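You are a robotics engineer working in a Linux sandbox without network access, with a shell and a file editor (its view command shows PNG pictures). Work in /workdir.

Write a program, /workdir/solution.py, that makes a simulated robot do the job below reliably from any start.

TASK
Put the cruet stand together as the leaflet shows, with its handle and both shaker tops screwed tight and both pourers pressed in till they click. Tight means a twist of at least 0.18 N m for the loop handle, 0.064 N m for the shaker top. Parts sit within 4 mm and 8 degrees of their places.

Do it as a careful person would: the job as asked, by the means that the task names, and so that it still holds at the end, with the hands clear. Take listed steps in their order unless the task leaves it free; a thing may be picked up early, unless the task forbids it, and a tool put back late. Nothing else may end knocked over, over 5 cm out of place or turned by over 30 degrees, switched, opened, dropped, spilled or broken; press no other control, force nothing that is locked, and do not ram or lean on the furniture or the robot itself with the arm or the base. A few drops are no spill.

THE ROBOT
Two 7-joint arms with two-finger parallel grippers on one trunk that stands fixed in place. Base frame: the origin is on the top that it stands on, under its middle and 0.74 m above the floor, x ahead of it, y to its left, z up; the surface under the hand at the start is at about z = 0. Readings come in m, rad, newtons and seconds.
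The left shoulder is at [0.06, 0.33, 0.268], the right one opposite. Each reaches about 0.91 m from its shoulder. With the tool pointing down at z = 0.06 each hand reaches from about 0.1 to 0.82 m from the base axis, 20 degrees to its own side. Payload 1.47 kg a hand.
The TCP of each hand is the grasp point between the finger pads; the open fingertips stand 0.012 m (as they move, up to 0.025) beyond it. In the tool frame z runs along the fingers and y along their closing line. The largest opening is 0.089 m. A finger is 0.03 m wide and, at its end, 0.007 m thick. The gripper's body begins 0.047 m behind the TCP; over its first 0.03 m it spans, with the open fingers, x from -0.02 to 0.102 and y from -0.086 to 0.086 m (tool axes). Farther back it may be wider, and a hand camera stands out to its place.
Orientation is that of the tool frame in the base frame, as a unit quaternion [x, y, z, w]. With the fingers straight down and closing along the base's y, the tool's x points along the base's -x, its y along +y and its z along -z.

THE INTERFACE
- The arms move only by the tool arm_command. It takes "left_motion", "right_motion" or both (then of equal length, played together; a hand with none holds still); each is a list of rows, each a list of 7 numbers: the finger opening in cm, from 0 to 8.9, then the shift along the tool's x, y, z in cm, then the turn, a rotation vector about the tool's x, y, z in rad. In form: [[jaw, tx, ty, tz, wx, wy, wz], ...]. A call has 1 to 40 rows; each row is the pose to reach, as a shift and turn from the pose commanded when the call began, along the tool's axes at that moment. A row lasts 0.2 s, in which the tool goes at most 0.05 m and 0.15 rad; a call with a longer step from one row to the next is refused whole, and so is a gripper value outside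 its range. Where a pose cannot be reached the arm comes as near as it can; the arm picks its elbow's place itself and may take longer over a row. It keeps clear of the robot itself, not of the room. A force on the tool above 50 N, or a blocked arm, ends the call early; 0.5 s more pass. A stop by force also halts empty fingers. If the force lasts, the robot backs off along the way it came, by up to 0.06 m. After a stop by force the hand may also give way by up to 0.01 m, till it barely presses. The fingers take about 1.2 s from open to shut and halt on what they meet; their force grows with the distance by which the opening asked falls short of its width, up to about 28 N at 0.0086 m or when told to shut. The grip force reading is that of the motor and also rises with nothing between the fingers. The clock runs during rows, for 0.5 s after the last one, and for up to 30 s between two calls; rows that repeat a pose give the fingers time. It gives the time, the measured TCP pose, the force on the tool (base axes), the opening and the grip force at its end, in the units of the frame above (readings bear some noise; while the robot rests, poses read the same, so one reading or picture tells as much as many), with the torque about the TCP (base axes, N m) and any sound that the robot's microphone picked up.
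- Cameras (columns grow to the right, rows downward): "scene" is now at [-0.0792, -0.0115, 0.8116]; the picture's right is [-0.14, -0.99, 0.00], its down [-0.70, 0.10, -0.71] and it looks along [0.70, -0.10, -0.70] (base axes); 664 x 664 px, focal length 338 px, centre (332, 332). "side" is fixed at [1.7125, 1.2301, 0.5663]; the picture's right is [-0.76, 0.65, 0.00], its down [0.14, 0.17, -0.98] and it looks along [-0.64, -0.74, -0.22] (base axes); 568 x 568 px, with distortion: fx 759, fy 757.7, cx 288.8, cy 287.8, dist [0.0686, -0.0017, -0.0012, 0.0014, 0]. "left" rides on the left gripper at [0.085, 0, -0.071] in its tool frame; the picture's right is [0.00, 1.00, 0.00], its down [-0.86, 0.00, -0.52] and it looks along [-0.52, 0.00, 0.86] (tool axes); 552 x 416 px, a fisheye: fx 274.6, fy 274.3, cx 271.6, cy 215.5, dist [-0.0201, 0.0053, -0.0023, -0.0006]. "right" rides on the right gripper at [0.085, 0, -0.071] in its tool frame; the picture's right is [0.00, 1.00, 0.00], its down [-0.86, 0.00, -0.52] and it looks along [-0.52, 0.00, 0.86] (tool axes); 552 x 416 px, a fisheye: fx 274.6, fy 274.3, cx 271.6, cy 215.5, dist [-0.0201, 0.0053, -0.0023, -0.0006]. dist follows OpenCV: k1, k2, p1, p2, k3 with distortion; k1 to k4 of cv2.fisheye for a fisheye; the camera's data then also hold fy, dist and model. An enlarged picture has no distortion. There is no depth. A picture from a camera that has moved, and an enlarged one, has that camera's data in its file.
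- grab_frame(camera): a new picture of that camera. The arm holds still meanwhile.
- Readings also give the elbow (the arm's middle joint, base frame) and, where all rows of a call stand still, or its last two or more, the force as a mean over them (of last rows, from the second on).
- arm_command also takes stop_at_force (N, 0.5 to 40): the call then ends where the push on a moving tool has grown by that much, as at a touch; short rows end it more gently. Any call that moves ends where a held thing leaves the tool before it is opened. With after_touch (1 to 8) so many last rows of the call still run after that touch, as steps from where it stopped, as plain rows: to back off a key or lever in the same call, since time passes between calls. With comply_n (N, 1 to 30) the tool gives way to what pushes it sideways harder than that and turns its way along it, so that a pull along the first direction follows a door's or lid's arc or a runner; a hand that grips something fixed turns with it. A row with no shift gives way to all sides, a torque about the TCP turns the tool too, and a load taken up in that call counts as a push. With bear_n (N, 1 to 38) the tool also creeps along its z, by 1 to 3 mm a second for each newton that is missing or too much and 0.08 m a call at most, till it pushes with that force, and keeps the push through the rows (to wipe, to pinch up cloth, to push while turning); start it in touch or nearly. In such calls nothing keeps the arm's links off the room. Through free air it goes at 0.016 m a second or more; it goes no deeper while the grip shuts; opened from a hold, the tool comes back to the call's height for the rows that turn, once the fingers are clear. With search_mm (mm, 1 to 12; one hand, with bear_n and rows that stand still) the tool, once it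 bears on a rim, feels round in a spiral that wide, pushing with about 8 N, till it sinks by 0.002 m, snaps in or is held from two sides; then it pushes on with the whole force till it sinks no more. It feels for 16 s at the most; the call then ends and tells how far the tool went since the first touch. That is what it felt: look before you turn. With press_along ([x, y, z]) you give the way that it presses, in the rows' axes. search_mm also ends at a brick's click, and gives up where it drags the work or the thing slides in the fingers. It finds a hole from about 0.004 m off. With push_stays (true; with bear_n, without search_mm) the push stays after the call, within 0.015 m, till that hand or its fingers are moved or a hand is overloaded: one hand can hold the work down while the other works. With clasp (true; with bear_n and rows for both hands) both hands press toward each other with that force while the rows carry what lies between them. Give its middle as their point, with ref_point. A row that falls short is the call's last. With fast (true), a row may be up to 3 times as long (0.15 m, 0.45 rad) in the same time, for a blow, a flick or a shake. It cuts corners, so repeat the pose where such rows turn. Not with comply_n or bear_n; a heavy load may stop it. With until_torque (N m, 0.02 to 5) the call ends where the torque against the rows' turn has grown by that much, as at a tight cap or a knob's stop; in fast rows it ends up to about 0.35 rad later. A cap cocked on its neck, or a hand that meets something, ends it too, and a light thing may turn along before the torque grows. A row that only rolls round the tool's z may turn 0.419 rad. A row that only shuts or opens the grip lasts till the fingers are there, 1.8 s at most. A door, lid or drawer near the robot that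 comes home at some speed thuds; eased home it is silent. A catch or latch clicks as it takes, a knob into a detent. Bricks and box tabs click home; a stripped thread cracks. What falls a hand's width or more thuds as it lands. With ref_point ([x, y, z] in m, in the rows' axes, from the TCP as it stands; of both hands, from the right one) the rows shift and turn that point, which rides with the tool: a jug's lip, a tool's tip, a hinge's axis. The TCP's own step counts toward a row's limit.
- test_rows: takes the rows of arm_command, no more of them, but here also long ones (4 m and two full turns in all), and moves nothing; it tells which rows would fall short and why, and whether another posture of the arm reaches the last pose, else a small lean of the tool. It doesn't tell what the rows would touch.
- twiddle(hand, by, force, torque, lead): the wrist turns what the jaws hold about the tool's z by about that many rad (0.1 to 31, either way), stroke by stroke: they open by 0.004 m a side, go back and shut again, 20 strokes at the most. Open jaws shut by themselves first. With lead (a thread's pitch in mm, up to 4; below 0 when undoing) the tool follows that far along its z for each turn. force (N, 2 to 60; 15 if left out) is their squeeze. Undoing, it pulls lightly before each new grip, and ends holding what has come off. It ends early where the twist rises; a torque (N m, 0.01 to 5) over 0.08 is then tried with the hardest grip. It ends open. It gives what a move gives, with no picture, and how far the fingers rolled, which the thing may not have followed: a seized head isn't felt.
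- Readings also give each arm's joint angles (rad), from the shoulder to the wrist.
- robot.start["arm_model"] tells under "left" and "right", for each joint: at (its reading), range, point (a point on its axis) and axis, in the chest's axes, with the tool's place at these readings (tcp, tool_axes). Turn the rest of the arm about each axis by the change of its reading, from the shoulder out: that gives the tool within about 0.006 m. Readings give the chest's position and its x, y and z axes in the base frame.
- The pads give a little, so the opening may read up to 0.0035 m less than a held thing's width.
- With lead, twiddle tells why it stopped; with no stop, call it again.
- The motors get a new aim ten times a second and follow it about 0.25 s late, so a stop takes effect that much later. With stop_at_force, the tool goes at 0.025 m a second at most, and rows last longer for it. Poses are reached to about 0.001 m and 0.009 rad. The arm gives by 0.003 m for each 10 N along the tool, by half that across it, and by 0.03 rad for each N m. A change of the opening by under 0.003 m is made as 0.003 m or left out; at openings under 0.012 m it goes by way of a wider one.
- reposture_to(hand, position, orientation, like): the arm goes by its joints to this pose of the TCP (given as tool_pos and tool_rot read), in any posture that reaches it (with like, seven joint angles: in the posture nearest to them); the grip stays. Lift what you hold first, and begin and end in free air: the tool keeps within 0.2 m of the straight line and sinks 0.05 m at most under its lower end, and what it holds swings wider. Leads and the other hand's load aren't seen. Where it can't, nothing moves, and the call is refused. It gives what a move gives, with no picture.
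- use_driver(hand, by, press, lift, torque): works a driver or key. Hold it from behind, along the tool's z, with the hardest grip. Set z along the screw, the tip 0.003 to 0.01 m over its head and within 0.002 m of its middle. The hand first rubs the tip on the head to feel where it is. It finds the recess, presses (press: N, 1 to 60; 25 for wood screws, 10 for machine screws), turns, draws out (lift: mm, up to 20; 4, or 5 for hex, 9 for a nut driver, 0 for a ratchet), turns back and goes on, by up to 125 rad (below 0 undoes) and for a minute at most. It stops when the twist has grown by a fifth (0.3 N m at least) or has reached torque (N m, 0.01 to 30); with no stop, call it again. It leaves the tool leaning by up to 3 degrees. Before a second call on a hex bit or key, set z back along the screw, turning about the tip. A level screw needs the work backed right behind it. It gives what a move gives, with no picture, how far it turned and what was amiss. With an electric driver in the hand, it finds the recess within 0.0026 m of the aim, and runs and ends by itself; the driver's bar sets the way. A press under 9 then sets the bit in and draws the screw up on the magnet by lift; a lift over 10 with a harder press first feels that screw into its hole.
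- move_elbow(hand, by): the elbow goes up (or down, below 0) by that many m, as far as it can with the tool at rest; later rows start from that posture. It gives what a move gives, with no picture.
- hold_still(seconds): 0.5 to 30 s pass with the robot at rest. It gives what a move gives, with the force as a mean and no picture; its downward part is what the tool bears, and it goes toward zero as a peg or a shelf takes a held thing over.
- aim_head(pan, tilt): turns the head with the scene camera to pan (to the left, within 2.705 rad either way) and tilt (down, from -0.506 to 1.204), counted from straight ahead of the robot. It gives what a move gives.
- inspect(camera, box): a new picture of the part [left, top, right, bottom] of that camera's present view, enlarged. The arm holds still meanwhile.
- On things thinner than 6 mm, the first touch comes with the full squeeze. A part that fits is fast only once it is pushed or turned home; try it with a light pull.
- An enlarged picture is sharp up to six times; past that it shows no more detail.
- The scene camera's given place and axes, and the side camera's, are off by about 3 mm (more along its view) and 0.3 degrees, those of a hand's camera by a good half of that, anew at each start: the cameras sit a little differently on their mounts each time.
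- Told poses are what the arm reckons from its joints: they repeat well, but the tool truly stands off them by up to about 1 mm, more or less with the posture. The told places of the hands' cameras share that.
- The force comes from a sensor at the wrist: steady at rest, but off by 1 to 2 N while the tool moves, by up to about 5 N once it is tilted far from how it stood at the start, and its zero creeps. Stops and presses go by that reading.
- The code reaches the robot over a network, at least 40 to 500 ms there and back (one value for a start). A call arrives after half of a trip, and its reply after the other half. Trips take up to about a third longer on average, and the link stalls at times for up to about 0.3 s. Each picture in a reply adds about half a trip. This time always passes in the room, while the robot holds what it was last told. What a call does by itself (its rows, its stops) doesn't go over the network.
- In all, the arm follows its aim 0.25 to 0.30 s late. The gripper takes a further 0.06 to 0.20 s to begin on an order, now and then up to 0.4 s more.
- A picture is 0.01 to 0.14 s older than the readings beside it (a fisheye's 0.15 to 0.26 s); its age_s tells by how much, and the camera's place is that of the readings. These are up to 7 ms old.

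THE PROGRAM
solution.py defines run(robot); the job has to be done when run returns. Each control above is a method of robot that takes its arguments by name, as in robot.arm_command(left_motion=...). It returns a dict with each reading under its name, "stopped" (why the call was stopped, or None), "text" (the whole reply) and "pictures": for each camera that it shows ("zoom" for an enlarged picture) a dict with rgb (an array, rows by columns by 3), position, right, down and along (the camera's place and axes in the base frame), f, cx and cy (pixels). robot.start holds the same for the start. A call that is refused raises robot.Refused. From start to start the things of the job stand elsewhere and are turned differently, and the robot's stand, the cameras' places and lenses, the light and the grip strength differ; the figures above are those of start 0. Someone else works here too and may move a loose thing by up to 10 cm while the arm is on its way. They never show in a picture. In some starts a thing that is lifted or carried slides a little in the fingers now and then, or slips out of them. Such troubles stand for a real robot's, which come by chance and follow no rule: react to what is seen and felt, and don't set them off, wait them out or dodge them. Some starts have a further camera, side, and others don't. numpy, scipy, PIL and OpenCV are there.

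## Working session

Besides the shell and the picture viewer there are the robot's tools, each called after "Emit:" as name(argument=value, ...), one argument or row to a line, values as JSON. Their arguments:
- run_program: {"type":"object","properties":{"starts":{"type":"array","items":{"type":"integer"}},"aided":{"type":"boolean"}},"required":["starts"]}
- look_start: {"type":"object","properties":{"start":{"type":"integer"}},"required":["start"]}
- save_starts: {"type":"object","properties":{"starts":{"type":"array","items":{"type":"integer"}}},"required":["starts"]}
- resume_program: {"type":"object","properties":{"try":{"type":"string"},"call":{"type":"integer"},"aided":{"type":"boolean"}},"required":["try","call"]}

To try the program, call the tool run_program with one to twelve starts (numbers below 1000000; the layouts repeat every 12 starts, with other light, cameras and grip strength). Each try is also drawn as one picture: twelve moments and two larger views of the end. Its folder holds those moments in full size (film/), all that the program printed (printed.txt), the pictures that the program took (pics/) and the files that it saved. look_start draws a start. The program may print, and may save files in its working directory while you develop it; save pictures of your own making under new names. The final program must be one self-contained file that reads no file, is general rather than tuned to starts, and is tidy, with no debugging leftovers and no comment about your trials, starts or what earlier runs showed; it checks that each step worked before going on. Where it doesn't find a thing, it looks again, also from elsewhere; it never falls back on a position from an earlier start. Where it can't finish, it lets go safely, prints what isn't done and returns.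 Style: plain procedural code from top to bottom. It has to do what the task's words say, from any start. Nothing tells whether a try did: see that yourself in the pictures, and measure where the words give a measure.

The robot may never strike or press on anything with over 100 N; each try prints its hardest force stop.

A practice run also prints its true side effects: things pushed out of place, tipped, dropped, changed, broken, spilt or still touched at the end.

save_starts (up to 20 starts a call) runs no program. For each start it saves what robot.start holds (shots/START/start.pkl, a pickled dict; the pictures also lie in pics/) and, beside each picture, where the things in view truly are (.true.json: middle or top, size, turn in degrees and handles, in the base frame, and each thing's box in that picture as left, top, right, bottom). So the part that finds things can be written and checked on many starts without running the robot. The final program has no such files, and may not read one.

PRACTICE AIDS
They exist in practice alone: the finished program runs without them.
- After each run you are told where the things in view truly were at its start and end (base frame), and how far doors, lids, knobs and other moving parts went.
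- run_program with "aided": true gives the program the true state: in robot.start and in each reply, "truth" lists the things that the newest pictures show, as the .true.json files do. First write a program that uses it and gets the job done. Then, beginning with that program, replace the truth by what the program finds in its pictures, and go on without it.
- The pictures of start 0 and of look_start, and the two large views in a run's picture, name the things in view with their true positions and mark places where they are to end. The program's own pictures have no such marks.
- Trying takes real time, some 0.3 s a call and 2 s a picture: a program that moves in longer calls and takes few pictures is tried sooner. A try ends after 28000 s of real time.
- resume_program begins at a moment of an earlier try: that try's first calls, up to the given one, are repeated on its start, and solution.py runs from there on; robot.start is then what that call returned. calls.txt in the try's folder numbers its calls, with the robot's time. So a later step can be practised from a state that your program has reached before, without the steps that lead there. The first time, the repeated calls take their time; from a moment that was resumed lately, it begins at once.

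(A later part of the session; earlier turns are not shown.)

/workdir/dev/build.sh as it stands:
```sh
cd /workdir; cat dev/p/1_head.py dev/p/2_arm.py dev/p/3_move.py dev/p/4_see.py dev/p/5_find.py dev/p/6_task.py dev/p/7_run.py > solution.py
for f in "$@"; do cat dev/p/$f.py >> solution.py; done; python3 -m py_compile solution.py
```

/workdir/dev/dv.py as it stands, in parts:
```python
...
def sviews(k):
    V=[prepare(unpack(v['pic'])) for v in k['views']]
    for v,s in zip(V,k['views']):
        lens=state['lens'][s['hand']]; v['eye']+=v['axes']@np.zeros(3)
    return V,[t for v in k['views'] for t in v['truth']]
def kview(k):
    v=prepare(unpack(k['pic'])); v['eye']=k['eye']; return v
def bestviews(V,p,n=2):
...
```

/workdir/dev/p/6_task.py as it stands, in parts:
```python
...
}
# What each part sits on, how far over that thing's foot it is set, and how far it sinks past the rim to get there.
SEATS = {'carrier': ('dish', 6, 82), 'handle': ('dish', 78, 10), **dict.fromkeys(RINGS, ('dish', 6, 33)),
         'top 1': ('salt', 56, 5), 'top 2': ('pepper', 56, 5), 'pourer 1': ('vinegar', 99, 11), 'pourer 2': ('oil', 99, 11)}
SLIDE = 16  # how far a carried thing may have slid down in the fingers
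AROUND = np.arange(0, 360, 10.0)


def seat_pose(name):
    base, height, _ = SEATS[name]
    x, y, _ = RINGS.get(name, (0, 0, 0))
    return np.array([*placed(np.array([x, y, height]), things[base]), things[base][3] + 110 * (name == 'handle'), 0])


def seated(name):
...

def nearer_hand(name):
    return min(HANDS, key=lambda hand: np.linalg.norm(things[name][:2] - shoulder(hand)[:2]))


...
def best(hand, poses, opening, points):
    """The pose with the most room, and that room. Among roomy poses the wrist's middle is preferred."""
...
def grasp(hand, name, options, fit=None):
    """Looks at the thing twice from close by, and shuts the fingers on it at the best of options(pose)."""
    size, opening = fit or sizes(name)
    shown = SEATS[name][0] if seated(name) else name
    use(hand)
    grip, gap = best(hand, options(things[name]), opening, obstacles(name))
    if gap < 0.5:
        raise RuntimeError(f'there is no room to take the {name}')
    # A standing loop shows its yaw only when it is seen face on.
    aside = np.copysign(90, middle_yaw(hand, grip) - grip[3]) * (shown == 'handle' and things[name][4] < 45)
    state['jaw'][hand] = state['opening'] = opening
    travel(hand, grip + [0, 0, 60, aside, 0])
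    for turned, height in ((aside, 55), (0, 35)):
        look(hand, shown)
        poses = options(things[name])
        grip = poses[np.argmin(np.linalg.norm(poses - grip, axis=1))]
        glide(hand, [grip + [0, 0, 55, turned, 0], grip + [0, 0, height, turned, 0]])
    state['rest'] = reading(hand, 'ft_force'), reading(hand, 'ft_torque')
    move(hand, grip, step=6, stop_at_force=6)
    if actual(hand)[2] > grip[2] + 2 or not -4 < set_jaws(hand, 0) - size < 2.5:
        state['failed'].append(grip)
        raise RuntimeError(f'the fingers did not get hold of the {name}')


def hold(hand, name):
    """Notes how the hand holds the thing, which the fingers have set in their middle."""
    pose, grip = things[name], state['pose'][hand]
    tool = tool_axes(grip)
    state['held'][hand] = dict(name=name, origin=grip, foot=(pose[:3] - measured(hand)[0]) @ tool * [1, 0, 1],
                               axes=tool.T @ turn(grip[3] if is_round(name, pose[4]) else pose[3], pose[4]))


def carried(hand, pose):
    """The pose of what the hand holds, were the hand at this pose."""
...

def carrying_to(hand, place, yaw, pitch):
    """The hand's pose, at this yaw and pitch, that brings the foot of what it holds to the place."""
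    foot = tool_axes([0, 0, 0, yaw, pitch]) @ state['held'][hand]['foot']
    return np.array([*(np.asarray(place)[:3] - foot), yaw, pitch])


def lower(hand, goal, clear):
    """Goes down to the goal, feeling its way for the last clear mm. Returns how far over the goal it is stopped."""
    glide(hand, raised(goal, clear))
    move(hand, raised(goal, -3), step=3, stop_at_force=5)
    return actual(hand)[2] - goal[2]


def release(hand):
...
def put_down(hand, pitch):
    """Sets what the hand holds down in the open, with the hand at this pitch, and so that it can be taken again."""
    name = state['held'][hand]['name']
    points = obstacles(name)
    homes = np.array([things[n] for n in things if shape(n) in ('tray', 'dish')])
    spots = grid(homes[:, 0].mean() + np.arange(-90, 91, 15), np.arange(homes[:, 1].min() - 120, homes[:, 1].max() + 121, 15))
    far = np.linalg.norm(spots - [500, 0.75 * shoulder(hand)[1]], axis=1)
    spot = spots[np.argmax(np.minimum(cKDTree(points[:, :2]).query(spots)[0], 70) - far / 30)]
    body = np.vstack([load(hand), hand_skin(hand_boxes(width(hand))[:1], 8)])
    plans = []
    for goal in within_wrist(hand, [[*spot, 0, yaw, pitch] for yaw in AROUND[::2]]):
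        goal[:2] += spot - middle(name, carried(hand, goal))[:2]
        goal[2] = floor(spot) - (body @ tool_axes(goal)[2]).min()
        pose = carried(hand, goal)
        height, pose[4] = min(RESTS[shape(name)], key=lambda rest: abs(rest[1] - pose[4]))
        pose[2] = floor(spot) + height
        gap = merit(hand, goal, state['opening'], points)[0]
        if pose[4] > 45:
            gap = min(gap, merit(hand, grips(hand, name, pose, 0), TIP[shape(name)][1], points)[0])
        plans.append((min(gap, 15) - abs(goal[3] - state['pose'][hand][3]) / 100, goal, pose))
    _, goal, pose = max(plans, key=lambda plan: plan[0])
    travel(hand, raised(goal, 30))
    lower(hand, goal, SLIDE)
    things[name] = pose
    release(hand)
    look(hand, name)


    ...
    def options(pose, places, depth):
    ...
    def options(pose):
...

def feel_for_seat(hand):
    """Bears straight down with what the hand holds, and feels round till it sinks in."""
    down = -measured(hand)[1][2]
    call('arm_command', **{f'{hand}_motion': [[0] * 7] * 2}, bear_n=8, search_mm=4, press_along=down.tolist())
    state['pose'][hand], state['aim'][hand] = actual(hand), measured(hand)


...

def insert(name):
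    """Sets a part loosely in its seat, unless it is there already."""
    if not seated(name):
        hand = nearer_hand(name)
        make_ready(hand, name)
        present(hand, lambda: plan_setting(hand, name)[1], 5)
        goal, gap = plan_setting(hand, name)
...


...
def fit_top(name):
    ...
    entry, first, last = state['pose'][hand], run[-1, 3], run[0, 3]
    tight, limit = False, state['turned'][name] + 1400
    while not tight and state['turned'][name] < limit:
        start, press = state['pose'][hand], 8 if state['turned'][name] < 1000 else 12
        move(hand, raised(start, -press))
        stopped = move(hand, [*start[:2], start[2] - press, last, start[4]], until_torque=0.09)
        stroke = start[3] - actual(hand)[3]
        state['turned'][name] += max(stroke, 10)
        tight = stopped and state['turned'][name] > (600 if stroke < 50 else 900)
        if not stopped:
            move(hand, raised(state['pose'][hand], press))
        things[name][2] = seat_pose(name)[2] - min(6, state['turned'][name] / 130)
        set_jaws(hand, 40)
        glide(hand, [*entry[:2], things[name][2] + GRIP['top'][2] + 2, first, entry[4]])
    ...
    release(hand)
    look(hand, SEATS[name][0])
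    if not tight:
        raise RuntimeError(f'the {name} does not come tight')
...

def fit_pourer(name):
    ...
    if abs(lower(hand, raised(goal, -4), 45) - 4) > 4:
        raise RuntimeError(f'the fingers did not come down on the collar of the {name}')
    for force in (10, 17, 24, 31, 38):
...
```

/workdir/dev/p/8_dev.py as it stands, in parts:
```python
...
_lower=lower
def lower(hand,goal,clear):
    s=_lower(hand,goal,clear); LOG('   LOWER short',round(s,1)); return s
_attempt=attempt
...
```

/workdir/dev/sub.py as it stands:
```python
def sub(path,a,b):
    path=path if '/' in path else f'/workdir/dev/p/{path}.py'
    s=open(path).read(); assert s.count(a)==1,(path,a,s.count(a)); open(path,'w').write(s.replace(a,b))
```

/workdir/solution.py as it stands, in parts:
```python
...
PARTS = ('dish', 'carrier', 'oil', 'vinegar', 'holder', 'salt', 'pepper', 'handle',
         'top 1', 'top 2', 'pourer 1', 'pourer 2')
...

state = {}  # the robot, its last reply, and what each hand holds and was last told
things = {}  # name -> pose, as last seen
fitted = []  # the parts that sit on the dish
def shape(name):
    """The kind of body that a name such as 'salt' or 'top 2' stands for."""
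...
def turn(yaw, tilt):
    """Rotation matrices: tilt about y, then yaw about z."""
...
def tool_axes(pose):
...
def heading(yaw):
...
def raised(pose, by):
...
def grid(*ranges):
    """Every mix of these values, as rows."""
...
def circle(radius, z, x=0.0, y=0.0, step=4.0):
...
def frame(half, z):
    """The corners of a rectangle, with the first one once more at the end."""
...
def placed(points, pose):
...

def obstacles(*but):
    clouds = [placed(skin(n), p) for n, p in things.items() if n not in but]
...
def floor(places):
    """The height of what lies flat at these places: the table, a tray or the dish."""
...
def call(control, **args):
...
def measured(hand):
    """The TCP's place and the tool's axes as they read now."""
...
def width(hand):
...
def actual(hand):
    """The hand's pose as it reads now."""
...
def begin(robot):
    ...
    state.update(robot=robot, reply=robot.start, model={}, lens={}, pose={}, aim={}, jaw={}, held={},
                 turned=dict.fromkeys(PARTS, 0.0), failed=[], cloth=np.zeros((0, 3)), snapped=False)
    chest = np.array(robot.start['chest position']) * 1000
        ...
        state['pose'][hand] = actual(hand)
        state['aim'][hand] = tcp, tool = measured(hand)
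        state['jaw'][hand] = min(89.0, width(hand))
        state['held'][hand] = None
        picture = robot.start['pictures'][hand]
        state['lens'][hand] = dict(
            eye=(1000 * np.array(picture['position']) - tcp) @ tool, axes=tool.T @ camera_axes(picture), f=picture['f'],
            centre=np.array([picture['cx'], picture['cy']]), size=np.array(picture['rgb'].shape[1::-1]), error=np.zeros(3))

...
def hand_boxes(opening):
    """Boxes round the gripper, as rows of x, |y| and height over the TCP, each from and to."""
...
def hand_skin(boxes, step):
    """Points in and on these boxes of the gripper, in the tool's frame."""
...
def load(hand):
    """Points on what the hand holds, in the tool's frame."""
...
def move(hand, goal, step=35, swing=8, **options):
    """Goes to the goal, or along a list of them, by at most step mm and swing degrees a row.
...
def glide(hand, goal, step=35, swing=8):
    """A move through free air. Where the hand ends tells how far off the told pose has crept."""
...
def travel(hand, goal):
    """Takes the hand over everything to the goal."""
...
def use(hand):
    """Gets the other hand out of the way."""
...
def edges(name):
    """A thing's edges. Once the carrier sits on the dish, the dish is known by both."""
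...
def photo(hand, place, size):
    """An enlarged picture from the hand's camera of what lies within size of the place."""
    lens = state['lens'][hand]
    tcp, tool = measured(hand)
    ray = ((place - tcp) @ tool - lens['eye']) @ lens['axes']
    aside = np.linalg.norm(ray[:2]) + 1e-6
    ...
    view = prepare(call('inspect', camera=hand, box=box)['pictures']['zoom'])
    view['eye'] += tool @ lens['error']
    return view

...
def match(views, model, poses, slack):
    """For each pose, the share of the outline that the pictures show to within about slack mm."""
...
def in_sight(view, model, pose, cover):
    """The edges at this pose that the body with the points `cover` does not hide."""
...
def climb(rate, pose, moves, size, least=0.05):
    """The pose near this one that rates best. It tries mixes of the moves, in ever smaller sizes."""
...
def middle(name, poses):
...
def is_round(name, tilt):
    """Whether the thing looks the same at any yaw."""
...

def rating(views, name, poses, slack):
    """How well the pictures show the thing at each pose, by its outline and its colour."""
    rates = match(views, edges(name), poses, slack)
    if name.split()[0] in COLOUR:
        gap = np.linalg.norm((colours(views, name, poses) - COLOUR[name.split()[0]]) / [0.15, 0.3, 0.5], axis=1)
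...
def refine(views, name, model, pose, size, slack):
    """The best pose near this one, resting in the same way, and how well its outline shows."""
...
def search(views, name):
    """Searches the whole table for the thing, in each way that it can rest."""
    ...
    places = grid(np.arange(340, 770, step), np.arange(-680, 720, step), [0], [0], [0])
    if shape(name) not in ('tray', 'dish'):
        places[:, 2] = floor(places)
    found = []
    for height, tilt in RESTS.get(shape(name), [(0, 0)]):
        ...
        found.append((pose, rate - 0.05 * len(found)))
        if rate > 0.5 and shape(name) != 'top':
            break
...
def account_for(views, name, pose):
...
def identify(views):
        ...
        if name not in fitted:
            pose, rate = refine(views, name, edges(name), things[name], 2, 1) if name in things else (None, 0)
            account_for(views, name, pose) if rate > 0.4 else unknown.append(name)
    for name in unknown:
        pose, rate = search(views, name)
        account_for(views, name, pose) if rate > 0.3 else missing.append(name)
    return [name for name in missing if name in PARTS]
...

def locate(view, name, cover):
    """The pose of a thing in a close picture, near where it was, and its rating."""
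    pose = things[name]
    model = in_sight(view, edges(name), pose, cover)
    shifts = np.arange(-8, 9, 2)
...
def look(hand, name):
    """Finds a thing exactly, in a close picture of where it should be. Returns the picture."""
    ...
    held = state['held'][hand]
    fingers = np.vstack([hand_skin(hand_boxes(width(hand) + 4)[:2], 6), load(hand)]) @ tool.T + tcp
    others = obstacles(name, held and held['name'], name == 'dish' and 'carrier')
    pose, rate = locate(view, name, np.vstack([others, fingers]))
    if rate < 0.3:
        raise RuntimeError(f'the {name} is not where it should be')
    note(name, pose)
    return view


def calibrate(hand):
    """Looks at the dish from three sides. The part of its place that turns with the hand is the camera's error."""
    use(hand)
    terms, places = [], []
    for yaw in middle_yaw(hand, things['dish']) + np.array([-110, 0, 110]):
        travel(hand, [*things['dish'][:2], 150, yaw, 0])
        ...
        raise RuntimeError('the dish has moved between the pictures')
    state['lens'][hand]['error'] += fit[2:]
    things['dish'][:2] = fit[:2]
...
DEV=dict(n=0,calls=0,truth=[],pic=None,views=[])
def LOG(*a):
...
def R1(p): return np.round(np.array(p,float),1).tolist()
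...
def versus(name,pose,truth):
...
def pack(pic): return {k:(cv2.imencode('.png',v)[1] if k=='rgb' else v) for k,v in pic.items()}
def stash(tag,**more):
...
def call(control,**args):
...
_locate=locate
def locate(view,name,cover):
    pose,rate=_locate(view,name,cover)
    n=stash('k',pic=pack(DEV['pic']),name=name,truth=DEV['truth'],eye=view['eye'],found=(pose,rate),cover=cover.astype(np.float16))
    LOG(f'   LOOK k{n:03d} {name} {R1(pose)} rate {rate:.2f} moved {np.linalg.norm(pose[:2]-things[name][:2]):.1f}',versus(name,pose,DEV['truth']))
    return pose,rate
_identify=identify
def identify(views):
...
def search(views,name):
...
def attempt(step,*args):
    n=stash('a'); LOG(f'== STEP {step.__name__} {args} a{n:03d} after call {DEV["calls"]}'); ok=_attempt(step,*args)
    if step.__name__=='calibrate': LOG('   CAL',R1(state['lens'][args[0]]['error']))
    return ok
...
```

```bash
cd /workdir; mkdir -p dev/old3; cp dev/p/*.py dev/old3/; cat > /tmp/e.py <<'E'
exec(open('/workdir/dev/sub.py').read())
# rigid camera
sub('2_arm',"""centre=np.array([picture['cx'], picture['cy']]), size=np.array(picture['rgb'].shape[1::-1]), error=np.zeros(3))""",
"""centre=np.array([picture['cx'], picture['cy']]), size=np.array(picture['rgb'].shape[1::-1]))""")
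sub('2_arm',"""turned=dict.fromkeys(PARTS, 0.0), failed=[], cloth""","""failed=[], doubts=[], loose=None, cloth""")
sub('4_see','''    """An enlarged picture from the hand's camera of what lies within size of the place."""''',
'''    """An enlarged picture from the hand's camera of what lies within size of the place.

    The camera is reckoned from the tool, so that its error is the same when a part is taken and when it is set.
    """''')
sub('4_see',"""    view['eye'] += tool @ lens['error']
""","""    view.update(eye=tcp + tool @ lens['eye'], axes=tool @ lens['axes'])
""")
sub('5_find',"""state['lens'][hand]['error'] += fit[2:]""","""state['lens'][hand]['eye'] += fit[2:]""")
# doubts, trays
sub('5_find','''def rating(views, name, poses, slack):
    """How well the pictures show the thing at each pose, by its outline and its colour."""
    rates = match(views, edges(name), poses, slack)
''','''def doubt(name):
    """Notes that the thing may not be where it was seen."""
    state['doubts'].append((name, middle(name, things[name])))


def doubts(name, poses):
    """By how much these poses of the thing are marked down for earlier doubts."""
    near = [np.linalg.norm(middle(name, poses) - place, axis=-1) < 15 for doubted, place in state['doubts'] if doubted == name]
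    return 0.12 * sum(near)


def rating(views, name, poses, slack):
    """How well the pictures show the thing at each pose, by its outline and its colour."""
    rates = match(views, edges(name), poses, slack) - doubts(name, poses)
''')
sub('5_find','''    if shape(name) not in ('tray', 'dish'):
        places[:, 2] = floor(places)
''','''    trays = np.array([pose for other, pose in things.items() if shape(other) == 'tray' and other != name])
    if shape(name) == 'tray' and len(trays):
        places = places[np.linalg.norm(places[:, :2] - trays[0, :2], axis=1) > 200]
    elif len(trays):
        places = places[places[:, 0] < trays[:, 0].max() + 190]
        places[:, 2] = floor(places) * (name != 'dish')
''')
sub('5_find',"""        if rate > 0.5 and shape(name) != 'top':""","""        if rate > 0.5:""")
sub('5_find','''            pose, rate = refine(views, name, edges(name), things[name], 2, 1) if name in things else (None, 0)
            account_for(views, name, pose) if rate > 0.4 else unknown.append(name)
    for name in unknown:
        pose, rate = search(views, name)
        account_for''','''            known = name in things and name != state['loose'] and not doubts(name, things[name])
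            pose, rate = refine(views, name, edges(name), things[name], 2, 1) if known else (None, 0)
            account_for(views, name, pose) if rate > 0.4 else unknown.append(name)
    for name in unknown:
        pose, rate = search(views, name)
        if name == state['loose']:  # these pictures do not tell a part in its seat from that seat
            seat = things[name] if seated(name) else seat_pose(name)
            pose, rate = max((pose, rate), (seat, max(0.31, 0.6 - doubts(name, seat))), key=lambda item: item[1])
        account_for''')
sub('5_find','''def locate(view, name, cover):
    """The pose of a thing in a close picture, near where it was, and its rating."""
    pose = things[name]
    model''','''def fingers(hand):
    """Points on the hand's fingers, in the base frame."""
    tcp, tool = measured(hand)
    return hand_skin(hand_boxes(width(hand) + 4)[:2], 6) @ tool.T + tcp


def locate(view, name, pose, cover):
    """The pose of a thing in a close picture, near the given one, and its rating."""
    model''')
sub('5_find','''    fingers = np.vstack([hand_skin(hand_boxes(width(hand) + 4)[:2], 6), load(hand)]) @ tool.T + tcp
    others = obstacles(name, held and held['name'], name == 'dish' and 'carrier')
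    pose, rate = locate(view, name, np.vstack([others, fingers]))
    if rate < 0.3:
        raise RuntimeError(f'the {name} is not where it should be')
''','''    others = obstacles(name, held and held['name'], name == 'dish' and 'carrier')
    cover = np.vstack([others, fingers(hand), load(hand) @ tool.T + tcp])
    pose, rate = locate(view, name, things[name], cover)
    if shape(name) == 'top' and is_round(name, pose[4]) and not seated(name):
        flipped = np.array([*placed(np.array([0, 0, 18]), pose), pose[3], 180 - pose[4]])
        flipped, better = locate(view, name, flipped, cover)
        if better > max(rate + 0.1, 0.4):
            things[name] = flipped
            raise RuntimeError(f'the {name} lies the other way up')
    if rate < 0.3:
        doubt(name)
        raise RuntimeError(f'the {name} is not where it should be')
''')
# move the seat helpers ahead of the search
s=open('/workdir/dev/p/6_task.py').read()
a=s.index("# What each part sits on"); b=s.index("SLIDE = 16"); seats=s[a:b]; s=s[:a]+s[b:]
a=s.index("def seat_pose"); b=s.index("def nearer_hand"); funcs=s[a:b]; s=s[:a]+s[b:]
open('/workdir/dev/p/6_task.py','w').write(s)
sub('1_head',"""
state = {}""",seats+"""
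state = {}""")
sub('1_head',"def obstacles(*but):",funcs+"def obstacles(*but):")
# grasp
sub('6_task','''    shown = SEATS[name][0] if seated(name) else name
    use(hand)
    grip, gap = best(hand, options(things[name]), opening, obstacles(name))
    if gap < 0.5:
        raise RuntimeError(f'there is no room to take the {name}')
''','''    use(hand)
    grip, gap = best(hand, options(things[name]), opening, obstacles(name))
    if gap < 0.5:
        doubt(name)
        raise RuntimeError(f'there is no room to take the {name}')
    # A part in its seat is found by what it sits on, unless the camera looks straight down on it.
    shown = SEATS[name][0] if seated(name) and grip[4] < 15 else name
''')
sub('6_task','''        state['failed'].append(grip)
        raise RuntimeError(f'the fingers did not get hold''','''        state['failed'].append(grip)
        doubt(name)
        raise RuntimeError(f'the fingers did not get hold''')
sub('6_task','''    tool = tool_axes(grip)
    state['held'][hand] = dict(name=name, origin=grip, foot=(pose[:3] - measured(hand)[0]) @ tool * [1, 0, 1],
                               axes=tool.T @ turn(grip[3] if is_round(name, pose[4]) else pose[3], pose[4]))
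''','''    tcp, tool = measured(hand)
    state['held'][hand] = dict(name=name, origin=grip, foot=(pose[:3] - tcp) @ tool * [1, 0, 1],
                               axes=tool.T @ turn(grip[3] if is_round(name, pose[4]) else pose[3], pose[4]))
    state['loose'] = None
''')
sub('6_task','''def carrying_to(''','''def check_hold(hand):
    """Looks at what the hand holds, for how far it has slid down and how far aside the camera takes it to be."""
    held = state['held'][hand]
    name, pose = held['name'], carried(hand, actual(hand))
    tcp, tool = measured(hand)
    pose[:3] = tcp + tool @ held['foot']
    view = photo(hand, middle(name, pose), 110 if name == 'carrier' else 55)
    model = in_sight(view, edges(name), pose, fingers(hand))
    poses = pose + grid([0], [0], np.arange(-SLIDE, 2), [0], [0])
    pose = poses[np.argmax(match([view], model, poses, 0.8))]
    pose, rate = climb(lambda poses, step: match([view], model, poses, step), pose, [[0, 0, 1, 0, 0], [*tool[:, 1], 0, 0]], 0.8)
    if rate > 0.25:
        held['foot'] = (pose[:3] - tcp) @ tool
    return view, pose, rate


def carrying_to(''')
a='''def feel_for_seat(hand):'''
s=open('/workdir/dev/p/6_task.py').read(); i=s.index(a); j=s.index('def insert(name)')
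s=s[:i]+'''def feel_for_seat(hand, goal, sunk):
    """Feels round a rim till what the hand holds is less than sunk mm over the goal. Tells whether it is.

    The carrier's sleeve is rubbed round on the post. Other parts would swing in the fingers, so they are dabbed on.
    """
    if state['held'][hand]['name'] == 'carrier':
        call('arm_command', **{f'{hand}_motion': [[0] * 7] * 2}, bear_n=8, search_mm=4)
        state['pose'][hand], state['aim'][hand] = actual(hand), measured(hand)
    for aside in DABS:
        pose = actual(hand)
        if pose[2] - goal[2] < sunk:
            return True
        dab = goal + [*aside, 0, 0]
        glide(hand, [raised(pose, 3), [*dab[:2], pose[2] + 3, *dab[3:]]], step=2)
        move(hand, raised(dab, -3), step=1.5, stop_at_force=3)
    return actual(hand)[2] - goal[2] < sunk


def deliver(hand, name, yaw, pitch):
    """Carries the part over its seat, looks at the part and the seat once more, and lowers it into that seat."""
    base, _, entry = SEATS[name]
    hold(hand, name)
    lookout = carrying_to(hand, raised(seat_pose(name), entry + 24), yaw, pitch)
    if base != 'dish':
        lookout[:3] += 35 * heading(yaw) if pitch > 0 else [0, 0, 55]
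        lookout = best(hand, lookout + grid([0], [0], [0, 25, 50, 75], [0], [0]), width(hand), obstacles(name))[0]
    travel(hand, lookout)
    check_hold(hand)
    look(hand, base)
    goal = carrying_to(hand, seat_pose(name), yaw, pitch)
    if base != 'dish' and pitch > 0:
        travel(hand, raised(goal, entry + SLIDE))
    sunk = min(entry * 0.55, SLIDE)
    if lower(hand, goal, entry + SLIDE) > sunk and not feel_for_seat(hand, goal, sunk):
        raise RuntimeError(f'the {name} does not go into its seat')
    things[name] = pose = np.array([*seat_pose(name)[:3], carried(hand, goal)[3], 0])
    state.update(loose=name, turned=0.0, sunk=0.0)
    release(hand)
    look(hand, name)
    if not seated(name):
        doubt(name)
        raise RuntimeError(f'the {name} is not in its seat')
    if name == 'handle':  # the stud centres it better than a picture shows
        things[name] = pose


'''+s[j:]
open('/workdir/dev/p/6_task.py','w').write(s)
sub('6_task',"""AROUND = np.arange(0, 360, 10.0)
""","""AROUND = np.arange(0, 360, 10.0)
DABS = np.vstack([np.zeros((1, 3)), circle(1.1, 0, step=1.1), circle(2.2, 0, step=1.3), circle(3.3, 0, step=1.4)])
""")
sub('6_task',"""    move(hand, raised(goal, -3), step=3, stop_at_force=5)
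    return actual""","""    move(hand, raised(goal, -3), step=2, stop_at_force=3.5)
    return actual""")
sub('6_task','''    tight, limit = False, state['turned'][name] + 1400
    while not tight and state['turned'][name] < limit:
        start, press = state['pose'][hand], 8 if state['turned'][name] < 1000 else 12
        move(hand, raised(start, -press))
        stopped = move(hand, [*start[:2], start[2] - press, last, start[4]], until_torque=0.09)
        stroke = start[3] - actual(hand)[3]
        state['turned'][name] += max(stroke, 10)
        tight = stopped and state['turned'][name] > (600 if stroke < 50 else 900)
        if not stopped:
            move(hand, raised(state['pose'][hand], press))
        things[name][2] = seat_pose(name)[2] - min(6, state['turned'][name] / 130)
''','''    tight, limit = False, state['turned'] + 1400
    while not tight and state['turned'] < limit:
        start, press = state['pose'][hand], 8 if state['turned'] < 1000 else 12
        move(hand, raised(start, -press))
        height = actual(hand)[2]
        stopped = move(hand, [*start[:2], start[2] - press, last, start[4]], until_torque=0.09)
        stroke = start[3] - actual(hand)[3]
        state['turned'] += max(stroke, 10)
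        state['sunk'] += height - actual(hand)[2]
        tight = stopped and state['sunk'] > 3 and state['turned'] > (600 if stroke < 50 else 900)
        if not stopped:
            move(hand, raised(state['pose'][hand], press))
        things[name][2] = seat_pose(name)[2] - min(6, state['turned'] / 130)
''')
sub('6_task',"""    look(hand, SEATS[name][0])
    if not tight:""","""    look(hand, name)
    if not tight:""")
sub('6_task',"""        raise RuntimeError(f'the fingers did not come down on the collar""","""        doubt(name)
        raise RuntimeError(f'the fingers did not come down on the collar""")
# logger
sub('8_dev',"""def locate(view,name,cover):
    pose,rate=_locate(view,name,cover)
    n=stash('k',pic=pack(DEV['pic']),name=name,truth=DEV['truth'],eye=view['eye'],""","""def locate(view,name,pose,cover):
    pose,rate=_locate(view,name,pose,cover)
    n=stash('k',pic=pack(DEV['pic']),name=name,truth=DEV['truth'],eye=view['eye'],axes=view['axes'],""")
sub('8_dev',"""_identify=identify""","""_check_hold=check_hold
def check_hold(hand):
    held=state['held'][hand]; before=held['foot'].copy(); view,pose,rate=_check_hold(hand); name=held['name']; tcp,tool=measured(hand)
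    n=stash('k',pic=pack(DEV['pic']),name=name,truth=DEV['truth'],eye=view['eye'],axes=view['axes'],found=(pose,rate),cover=fingers(hand).astype(np.float16))
    LOG(f'   INHAND k{n:03d} {name} shift',R1((pose[:3]-tcp-tool@before)@turn(actual(hand)[3],0)),f'rate {rate:.2f}',versus(name,pose,DEV['truth']))
_photo=photo
def photo(hand,place,size):
    view=_photo(hand,place,size); DEV['views'][-1].update(eye=view['eye'],axes=view['axes']); return view
_identify=identify""")
sub('8_dev',"R1(state['lens'][args[0]]['error'])","R1(state['lens'][args[0]]['eye'])")
sub('/workdir/dev/dv.py',"""        lens=state['lens'][s['hand']]; v['eye']+=v['axes']@np.zeros(3)""","""        v.update({a:s[a] for a in('eye','axes') if a in s})""")
sub('/workdir/dev/dv.py',"""v['eye']=k['eye']; return v""","""v.update({a:k[a] for a in('eye','axes') if a in k}); return v""")
E
python3 /tmp/e.py && bash dev/build.sh 8_dev && python3 -m pyflakes solution.py 2>&1 | head; grep -n "turned\|'sunk'" solution.py | head -30
```

```text
python3.13: No module named pyflakes
522:    """A round edge. It shows where the face `front` is turned to the eye, and the face `back` away from it.
1019:    for turned, height in ((aside, 55), (0, 35)):
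1023:        glide(hand, [grip + [0, 0, 55, turned, 0], grip + [0, 0, height, turned, 0]])
1089:        if not held.get('returned'):
1090:            held['returned'] = True
1245:    state.update(loose=name, turned=0.0, sunk=0.0)
1398:    tight, limit = False, state['turned'] + 1400
1399:    while not tight and state['turned'] < limit:
1400:        start, press = state['pose'][hand], 8 if state['turned'] < 1000 else 12
1405:        state['turned'] += max(stroke, 10)
1406:        state['sunk'] += height - actual(hand)[2]
1407:        tight = stopped and state['sunk'] > 3 and state['turned'] > (600 if stroke < 50 else 900)
1410:        things[name][2] = seat_pose(name)[2] - min(6, state['turned'] / 130)
```

```bash
cd /workdir; cat > /tmp/e.py <<'E'
exec(open('/workdir/dev/sub.py').read())
sub('2_arm',"loose=None, cloth","loose=None, turned=0.0, sunk=0.0,\n                 cloth")
sub('6_task','''def lower(hand, goal, clear):''','''def lower(hand, goal, clear, force=5):''')
sub('6_task',"step=2, stop_at_force=3.5)","step=force / 2, stop_at_force=force)")
sub('6_task','''    if lower(hand, goal, entry + SLIDE) > sunk and not feel_for_seat(hand, goal, sunk):
        raise RuntimeError(f'the {name} does not go into its seat')
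''','''    if lower(hand, goal, entry + SLIDE, 3) > sunk and not feel_for_seat(hand, goal, sunk):
        raise RuntimeError(f'the {name} does not go into its seat')
    if actual(hand)[2] > goal[2] + 1.5:
        move(hand, [*actual(hand)[:2], *raised(goal, -3)[2:]], step=2, stop_at_force=5)
''')
sub('8_dev',"""def lower(hand,goal,clear):
    s=_lower(hand,goal,clear); LOG('   LOWER short',round(s,1)); return s""","""def lower(hand,goal,clear,force=5):
    s=_lower(hand,goal,clear,force); LOG('   LOWER short',round(s,1),'aside',R1((actual(hand)-goal)[:3]@turn(goal[3],0))[:2]); return s
_feel=feel_for_seat
def feel_for_seat(hand,goal,sunk):
    c=DEV['calls']; ok=_feel(hand,goal,sunk); LOG('   FEEL',ok,'calls',DEV['calls']-c,R1((actual(hand)-goal)[:3]@turn(goal[3],0))); return ok""")
E
python3 /tmp/e.py && bash dev/build.sh 8_dev
```

```text
(no output)
```

Emit:
run_program(
  starts=[4,0,7],
  aided=true,
)

```text
start 4: the program ran to its end; ended at 1488 s after 791 calls; force stops 0; side effects: none; picture: runs/032_start4/film.png
truly, at the start (base frame, m): cruet stand dish middle [0.627, -0.084, 0.044], turned -78.0 degrees; ring carrier middle [0.467, -0.416, 0.038], turned 93.0 degrees; oil cruet middle [0.619, -0.353, 0.059], turned 93.0 degrees; vinegar cruet middle [0.447, 0.105, 0.059], turned 90.0 degrees; salt shaker middle [0.547, 0.105, 0.035], turned 90.0 degrees; pepper shaker middle [0.623, -0.433, 0.035], turned 93.0 degrees; toothpick holder middle [0.637, 0.1, 0.038], turned 90.0 degrees; loop handle middle [0.566, -0.511, 0.052], turned 93.0 degrees; pourer middle [0.485, 0.283, 0.016], turned -39.0 degrees; pourer middle [0.657, 0.176, 0.016], turned 58.0 degrees; shaker top middle [0.591, 0.345, 0.009], turned -152.0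 degrees; shaker top middle [0.556, 0.157, 0.013], turned -49.0 degrees; cruet leaflet middle [0.219, -0.264, 0.133], turned 91.0 degrees; right cruet tray middle [0.547, 0.175, 0.008], turned 90.0 degrees
truly, at the end (base frame, m): cruet stand dish middle [0.493, -0.075, 0.044], turned 158.0 degrees; ring carrier middle [0.501, -0.078, 0.04], turned 68.0 degrees; oil cruet middle [0.453, -0.098, 0.061], turned 111.0 degrees; vinegar cruet middle [0.48, -0.03, 0.061], turned 70.0 degrees; salt shaker middle [0.501, -0.128, 0.037], turned -93.0 degrees; pepper shaker middle [0.535, -0.041, 0.037], turned -83.0 degrees; toothpick holder middle [0.54, -0.094, 0.04], turned 10.0 degrees; loop handle middle [0.493, -0.075, 0.122], turned 68.0 degrees; pourer middle [0.48, -0.03, 0.131], turned 100.0 degrees; pourer middle [0.453, -0.098, 0.131], turned -129.0 degrees; shaker top middle [0.501, -0.128, 0.065], turned 145.0 degrees; shaker top middle [0.535, -0.041, 0.065], turned 135.0 degrees; red staff t-shirt middle [0.516, 0.488, 0.042], its own corners (two of the hem, then the upper outer ends) [[0.522, 0.392, 0.004], [0.493, 0.498, 0.002], [0.643, 0.408, 0.012], [0.453, 0.417, 0.001]], the middle of its top edge [0.546, 0.599, 0.004], 12% lying open; left cruet tray middle [0.523, -0.433, 0.01], turned 93.0 degrees; cruet leaflet middle [0.219, -0.264, 0.133], turned 91.0 degrees
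Mishap: the dish is not where it should be.
Mishap: the carrier is not in its seat.
Mishap: the handle is not where it should be.
Mishap: the handle is not where it should be.
The cruet stand is together.

start 0: the program ran to its end; ended at 1235 s after 780 calls; force stops 0; side effects: none; picture: runs/032_start0/film.png
truly, at the start (base frame, m): cruet stand dish middle [0.567, -0.191, 0.044], turned -154.0 degrees; ring carrier middle [0.497, -0.463, 0.038], turned 78.0 degrees; oil cruet middle [0.66, -0.443, 0.059], turned 78.0 degrees; vinegar cruet middle [0.447, 0.105, 0.059], turned 90.0 degrees; salt shaker middle [0.547, 0.105, 0.035], turned 90.0 degrees; pepper shaker middle [0.642, -0.521, 0.035], turned 78.0 degrees; toothpick holder middle [0.637, 0.1, 0.038], turned 90.0 degrees; loop handle middle [0.568, -0.581, 0.052], turned 78.0 degrees; pourer middle [0.484, 0.172, 0.016], turned -130.0 degrees; pourer middle [0.447, 0.282, 0.016], turned -134.0 degrees; shaker top middle [0.542, 0.334, 0.009], turned -163.0 degrees; shaker top middle [0.647, 0.332, 0.009], turned 12.0 degrees; right cruet tray middle [0.547, 0.175, 0.008], turned 90.0 degrees; cruet leaflet middle [0.222, -0.08, 0.133], turned 88.0 degrees; red staff t-shirt middle [0.513, 0.487, 0.044], its own corners (two of the hem, then the upper outer ends) [[0.521, 0.392, 0.005], [0.494, 0.497, 0.002], [0.642, 0.406, 0.012], [0.453, 0.417, 0.001]], the middle of its top edge [0.545, 0.597, 0.005], 12% lying open
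truly, at the end (base frame, m): cruet stand dish middle [0.501, -0.082, 0.044], turned -129.0 degrees; ring carrier middle [0.495, -0.077, 0.04], turned -129.0 degrees; oil cruet middle [0.547, -0.073, 0.061], turned 99.0 degrees; vinegar cruet middle [0.501, -0.129, 0.061], turned 60.0 degrees; salt shaker middle [0.51, -0.03, 0.037], turned 90.0 degrees; pepper shaker middle [0.451, -0.103, 0.037], turned 43.0 degrees; toothpick holder middle [0.462, -0.05, 0.04], turned 171.0 degrees; loop handle middle [0.501, -0.082, 0.122], turned -126.0 degrees; pourer middle [0.486, 0.17, 0.016], turned -42.0 degrees; pourer middle [0.452, 0.278, 0.016], turned -49.0 degrees; shaker top middle [0.451, -0.103, 0.065], turned 90.0 degrees; shaker top middle [0.51, -0.03, 0.065], turned 112.0 degrees; red staff t-shirt middle [0.512, 0.485, 0.043], its own corners (two of the hem, then the upper outer ends) [[0.522, 0.392, 0.005], [0.493, 0.497, 0.002], [0.643, 0.407, 0.012], [0.453, 0.417, 0.001]], the middle of its top edge [0.545, 0.598, 0.005], 12% lying open; left cruet tray middle [0.546, -0.493, 0.01], turned 78.0 degrees
Mishap: the fingers did not get hold of the top 2.
Mishap: the fingers did not get hold of the pourer 1.
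Mishap: the pourer 1 is not where it should be.
Mishap: the pourer 1 is not where it should be.
Mishap: the pourer 1 is not where it should be.
Mishap: the pourer 1 is not where it should be.
Mishap: the pourer 1 is not where it should be.
Not done: pressing in pourer 1; pressing in pourer 2.

start 7: the program ran to its end; ended at 1143 s after 583 calls; force stops 0; side effects: none; picture: runs/032_start7/film.png
truly, at the start (base frame, m): cruet stand dish middle [0.516, 0.134, 0.044], turned 83.0 degrees; ring carrier middle [0.42, -0.179, 0.038], turned 88.0 degrees; oil cruet middle [0.577, -0.13, 0.059], turned 88.0 degrees; vinegar cruet middle [0.397, 0.355, 0.059], turned 90.0 degrees; salt shaker middle [0.497, 0.355, 0.035], turned 90.0 degrees; pepper shaker middle [0.573, -0.21, 0.035], turned 88.0 degrees; toothpick holder middle [0.587, 0.35, 0.038], turned 90.0 degrees; loop handle middle [0.511, -0.283, 0.052], turned 88.0 degrees; pourer middle [0.411, 0.452, 0.016], turned -83.0 degrees; pourer middle [0.496, 0.588, 0.012], turned 29.0 degrees; shaker top middle [0.535, 0.417, 0.013], turned -179.0 degrees; shaker top middle [0.472, 0.435, 0.013], turned 14.0 degrees; cruet leaflet middle [0.176, -0.006, 0.133], turned 93.0 degrees; right cruet tray middle [0.497, 0.425, 0.008], turned 90.0 degrees; left cruet tray middle [0.474, -0.201, 0.01], turned 88.0 degrees
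truly, at the end (base frame, m): cruet stand dish middle [0.5, 0.048, 0.044], turned 37.0 degrees; ring carrier middle [0.507, 0.053, 0.04], turned 128.0 degrees; oil cruet middle [0.499, 0.001, 0.061], turned 137.0 degrees; vinegar cruet middle [0.456, 0.057, 0.061], turned 90.0 degrees; salt shaker middle [0.549, 0.027, 0.037], turned -29.0 degrees; pepper shaker middle [0.493, 0.102, 0.037], turned -109.0 degrees; toothpick holder middle [0.54, 0.079, 0.04], turned 119.0 degrees; loop handle middle [0.5, 0.048, 0.122], turned -45.0 degrees; pourer middle [0.499, 0.001, 0.131], turned -88.0 degrees; pourer middle [0.456, 0.057, 0.131], turned -140.0 degrees; shaker top middle [0.493, 0.102, 0.065], turned 81.0 degrees; shaker top middle [0.549, 0.027, 0.065], turned 136.0 degrees; right cruet tray middle [0.497, 0.425, 0.008], turned 90.0 degrees; red staff t-shirt middle [0.463, 0.737, 0.044], its own corners (two of the hem, then the upper outer ends) [[0.472, 0.642, 0.005], [0.444, 0.747, 0.002], [0.592, 0.656, 0.012], [0.403, 0.667, 0.001]], the middle of its top edge [0.495, 0.848, 0.005], 12% lying open; left cruet tray middle [0.474, -0.2, 0.01], turned 88.0 degrees
Mishap: the pepper is not where it should be.
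The cruet stand is together.
```

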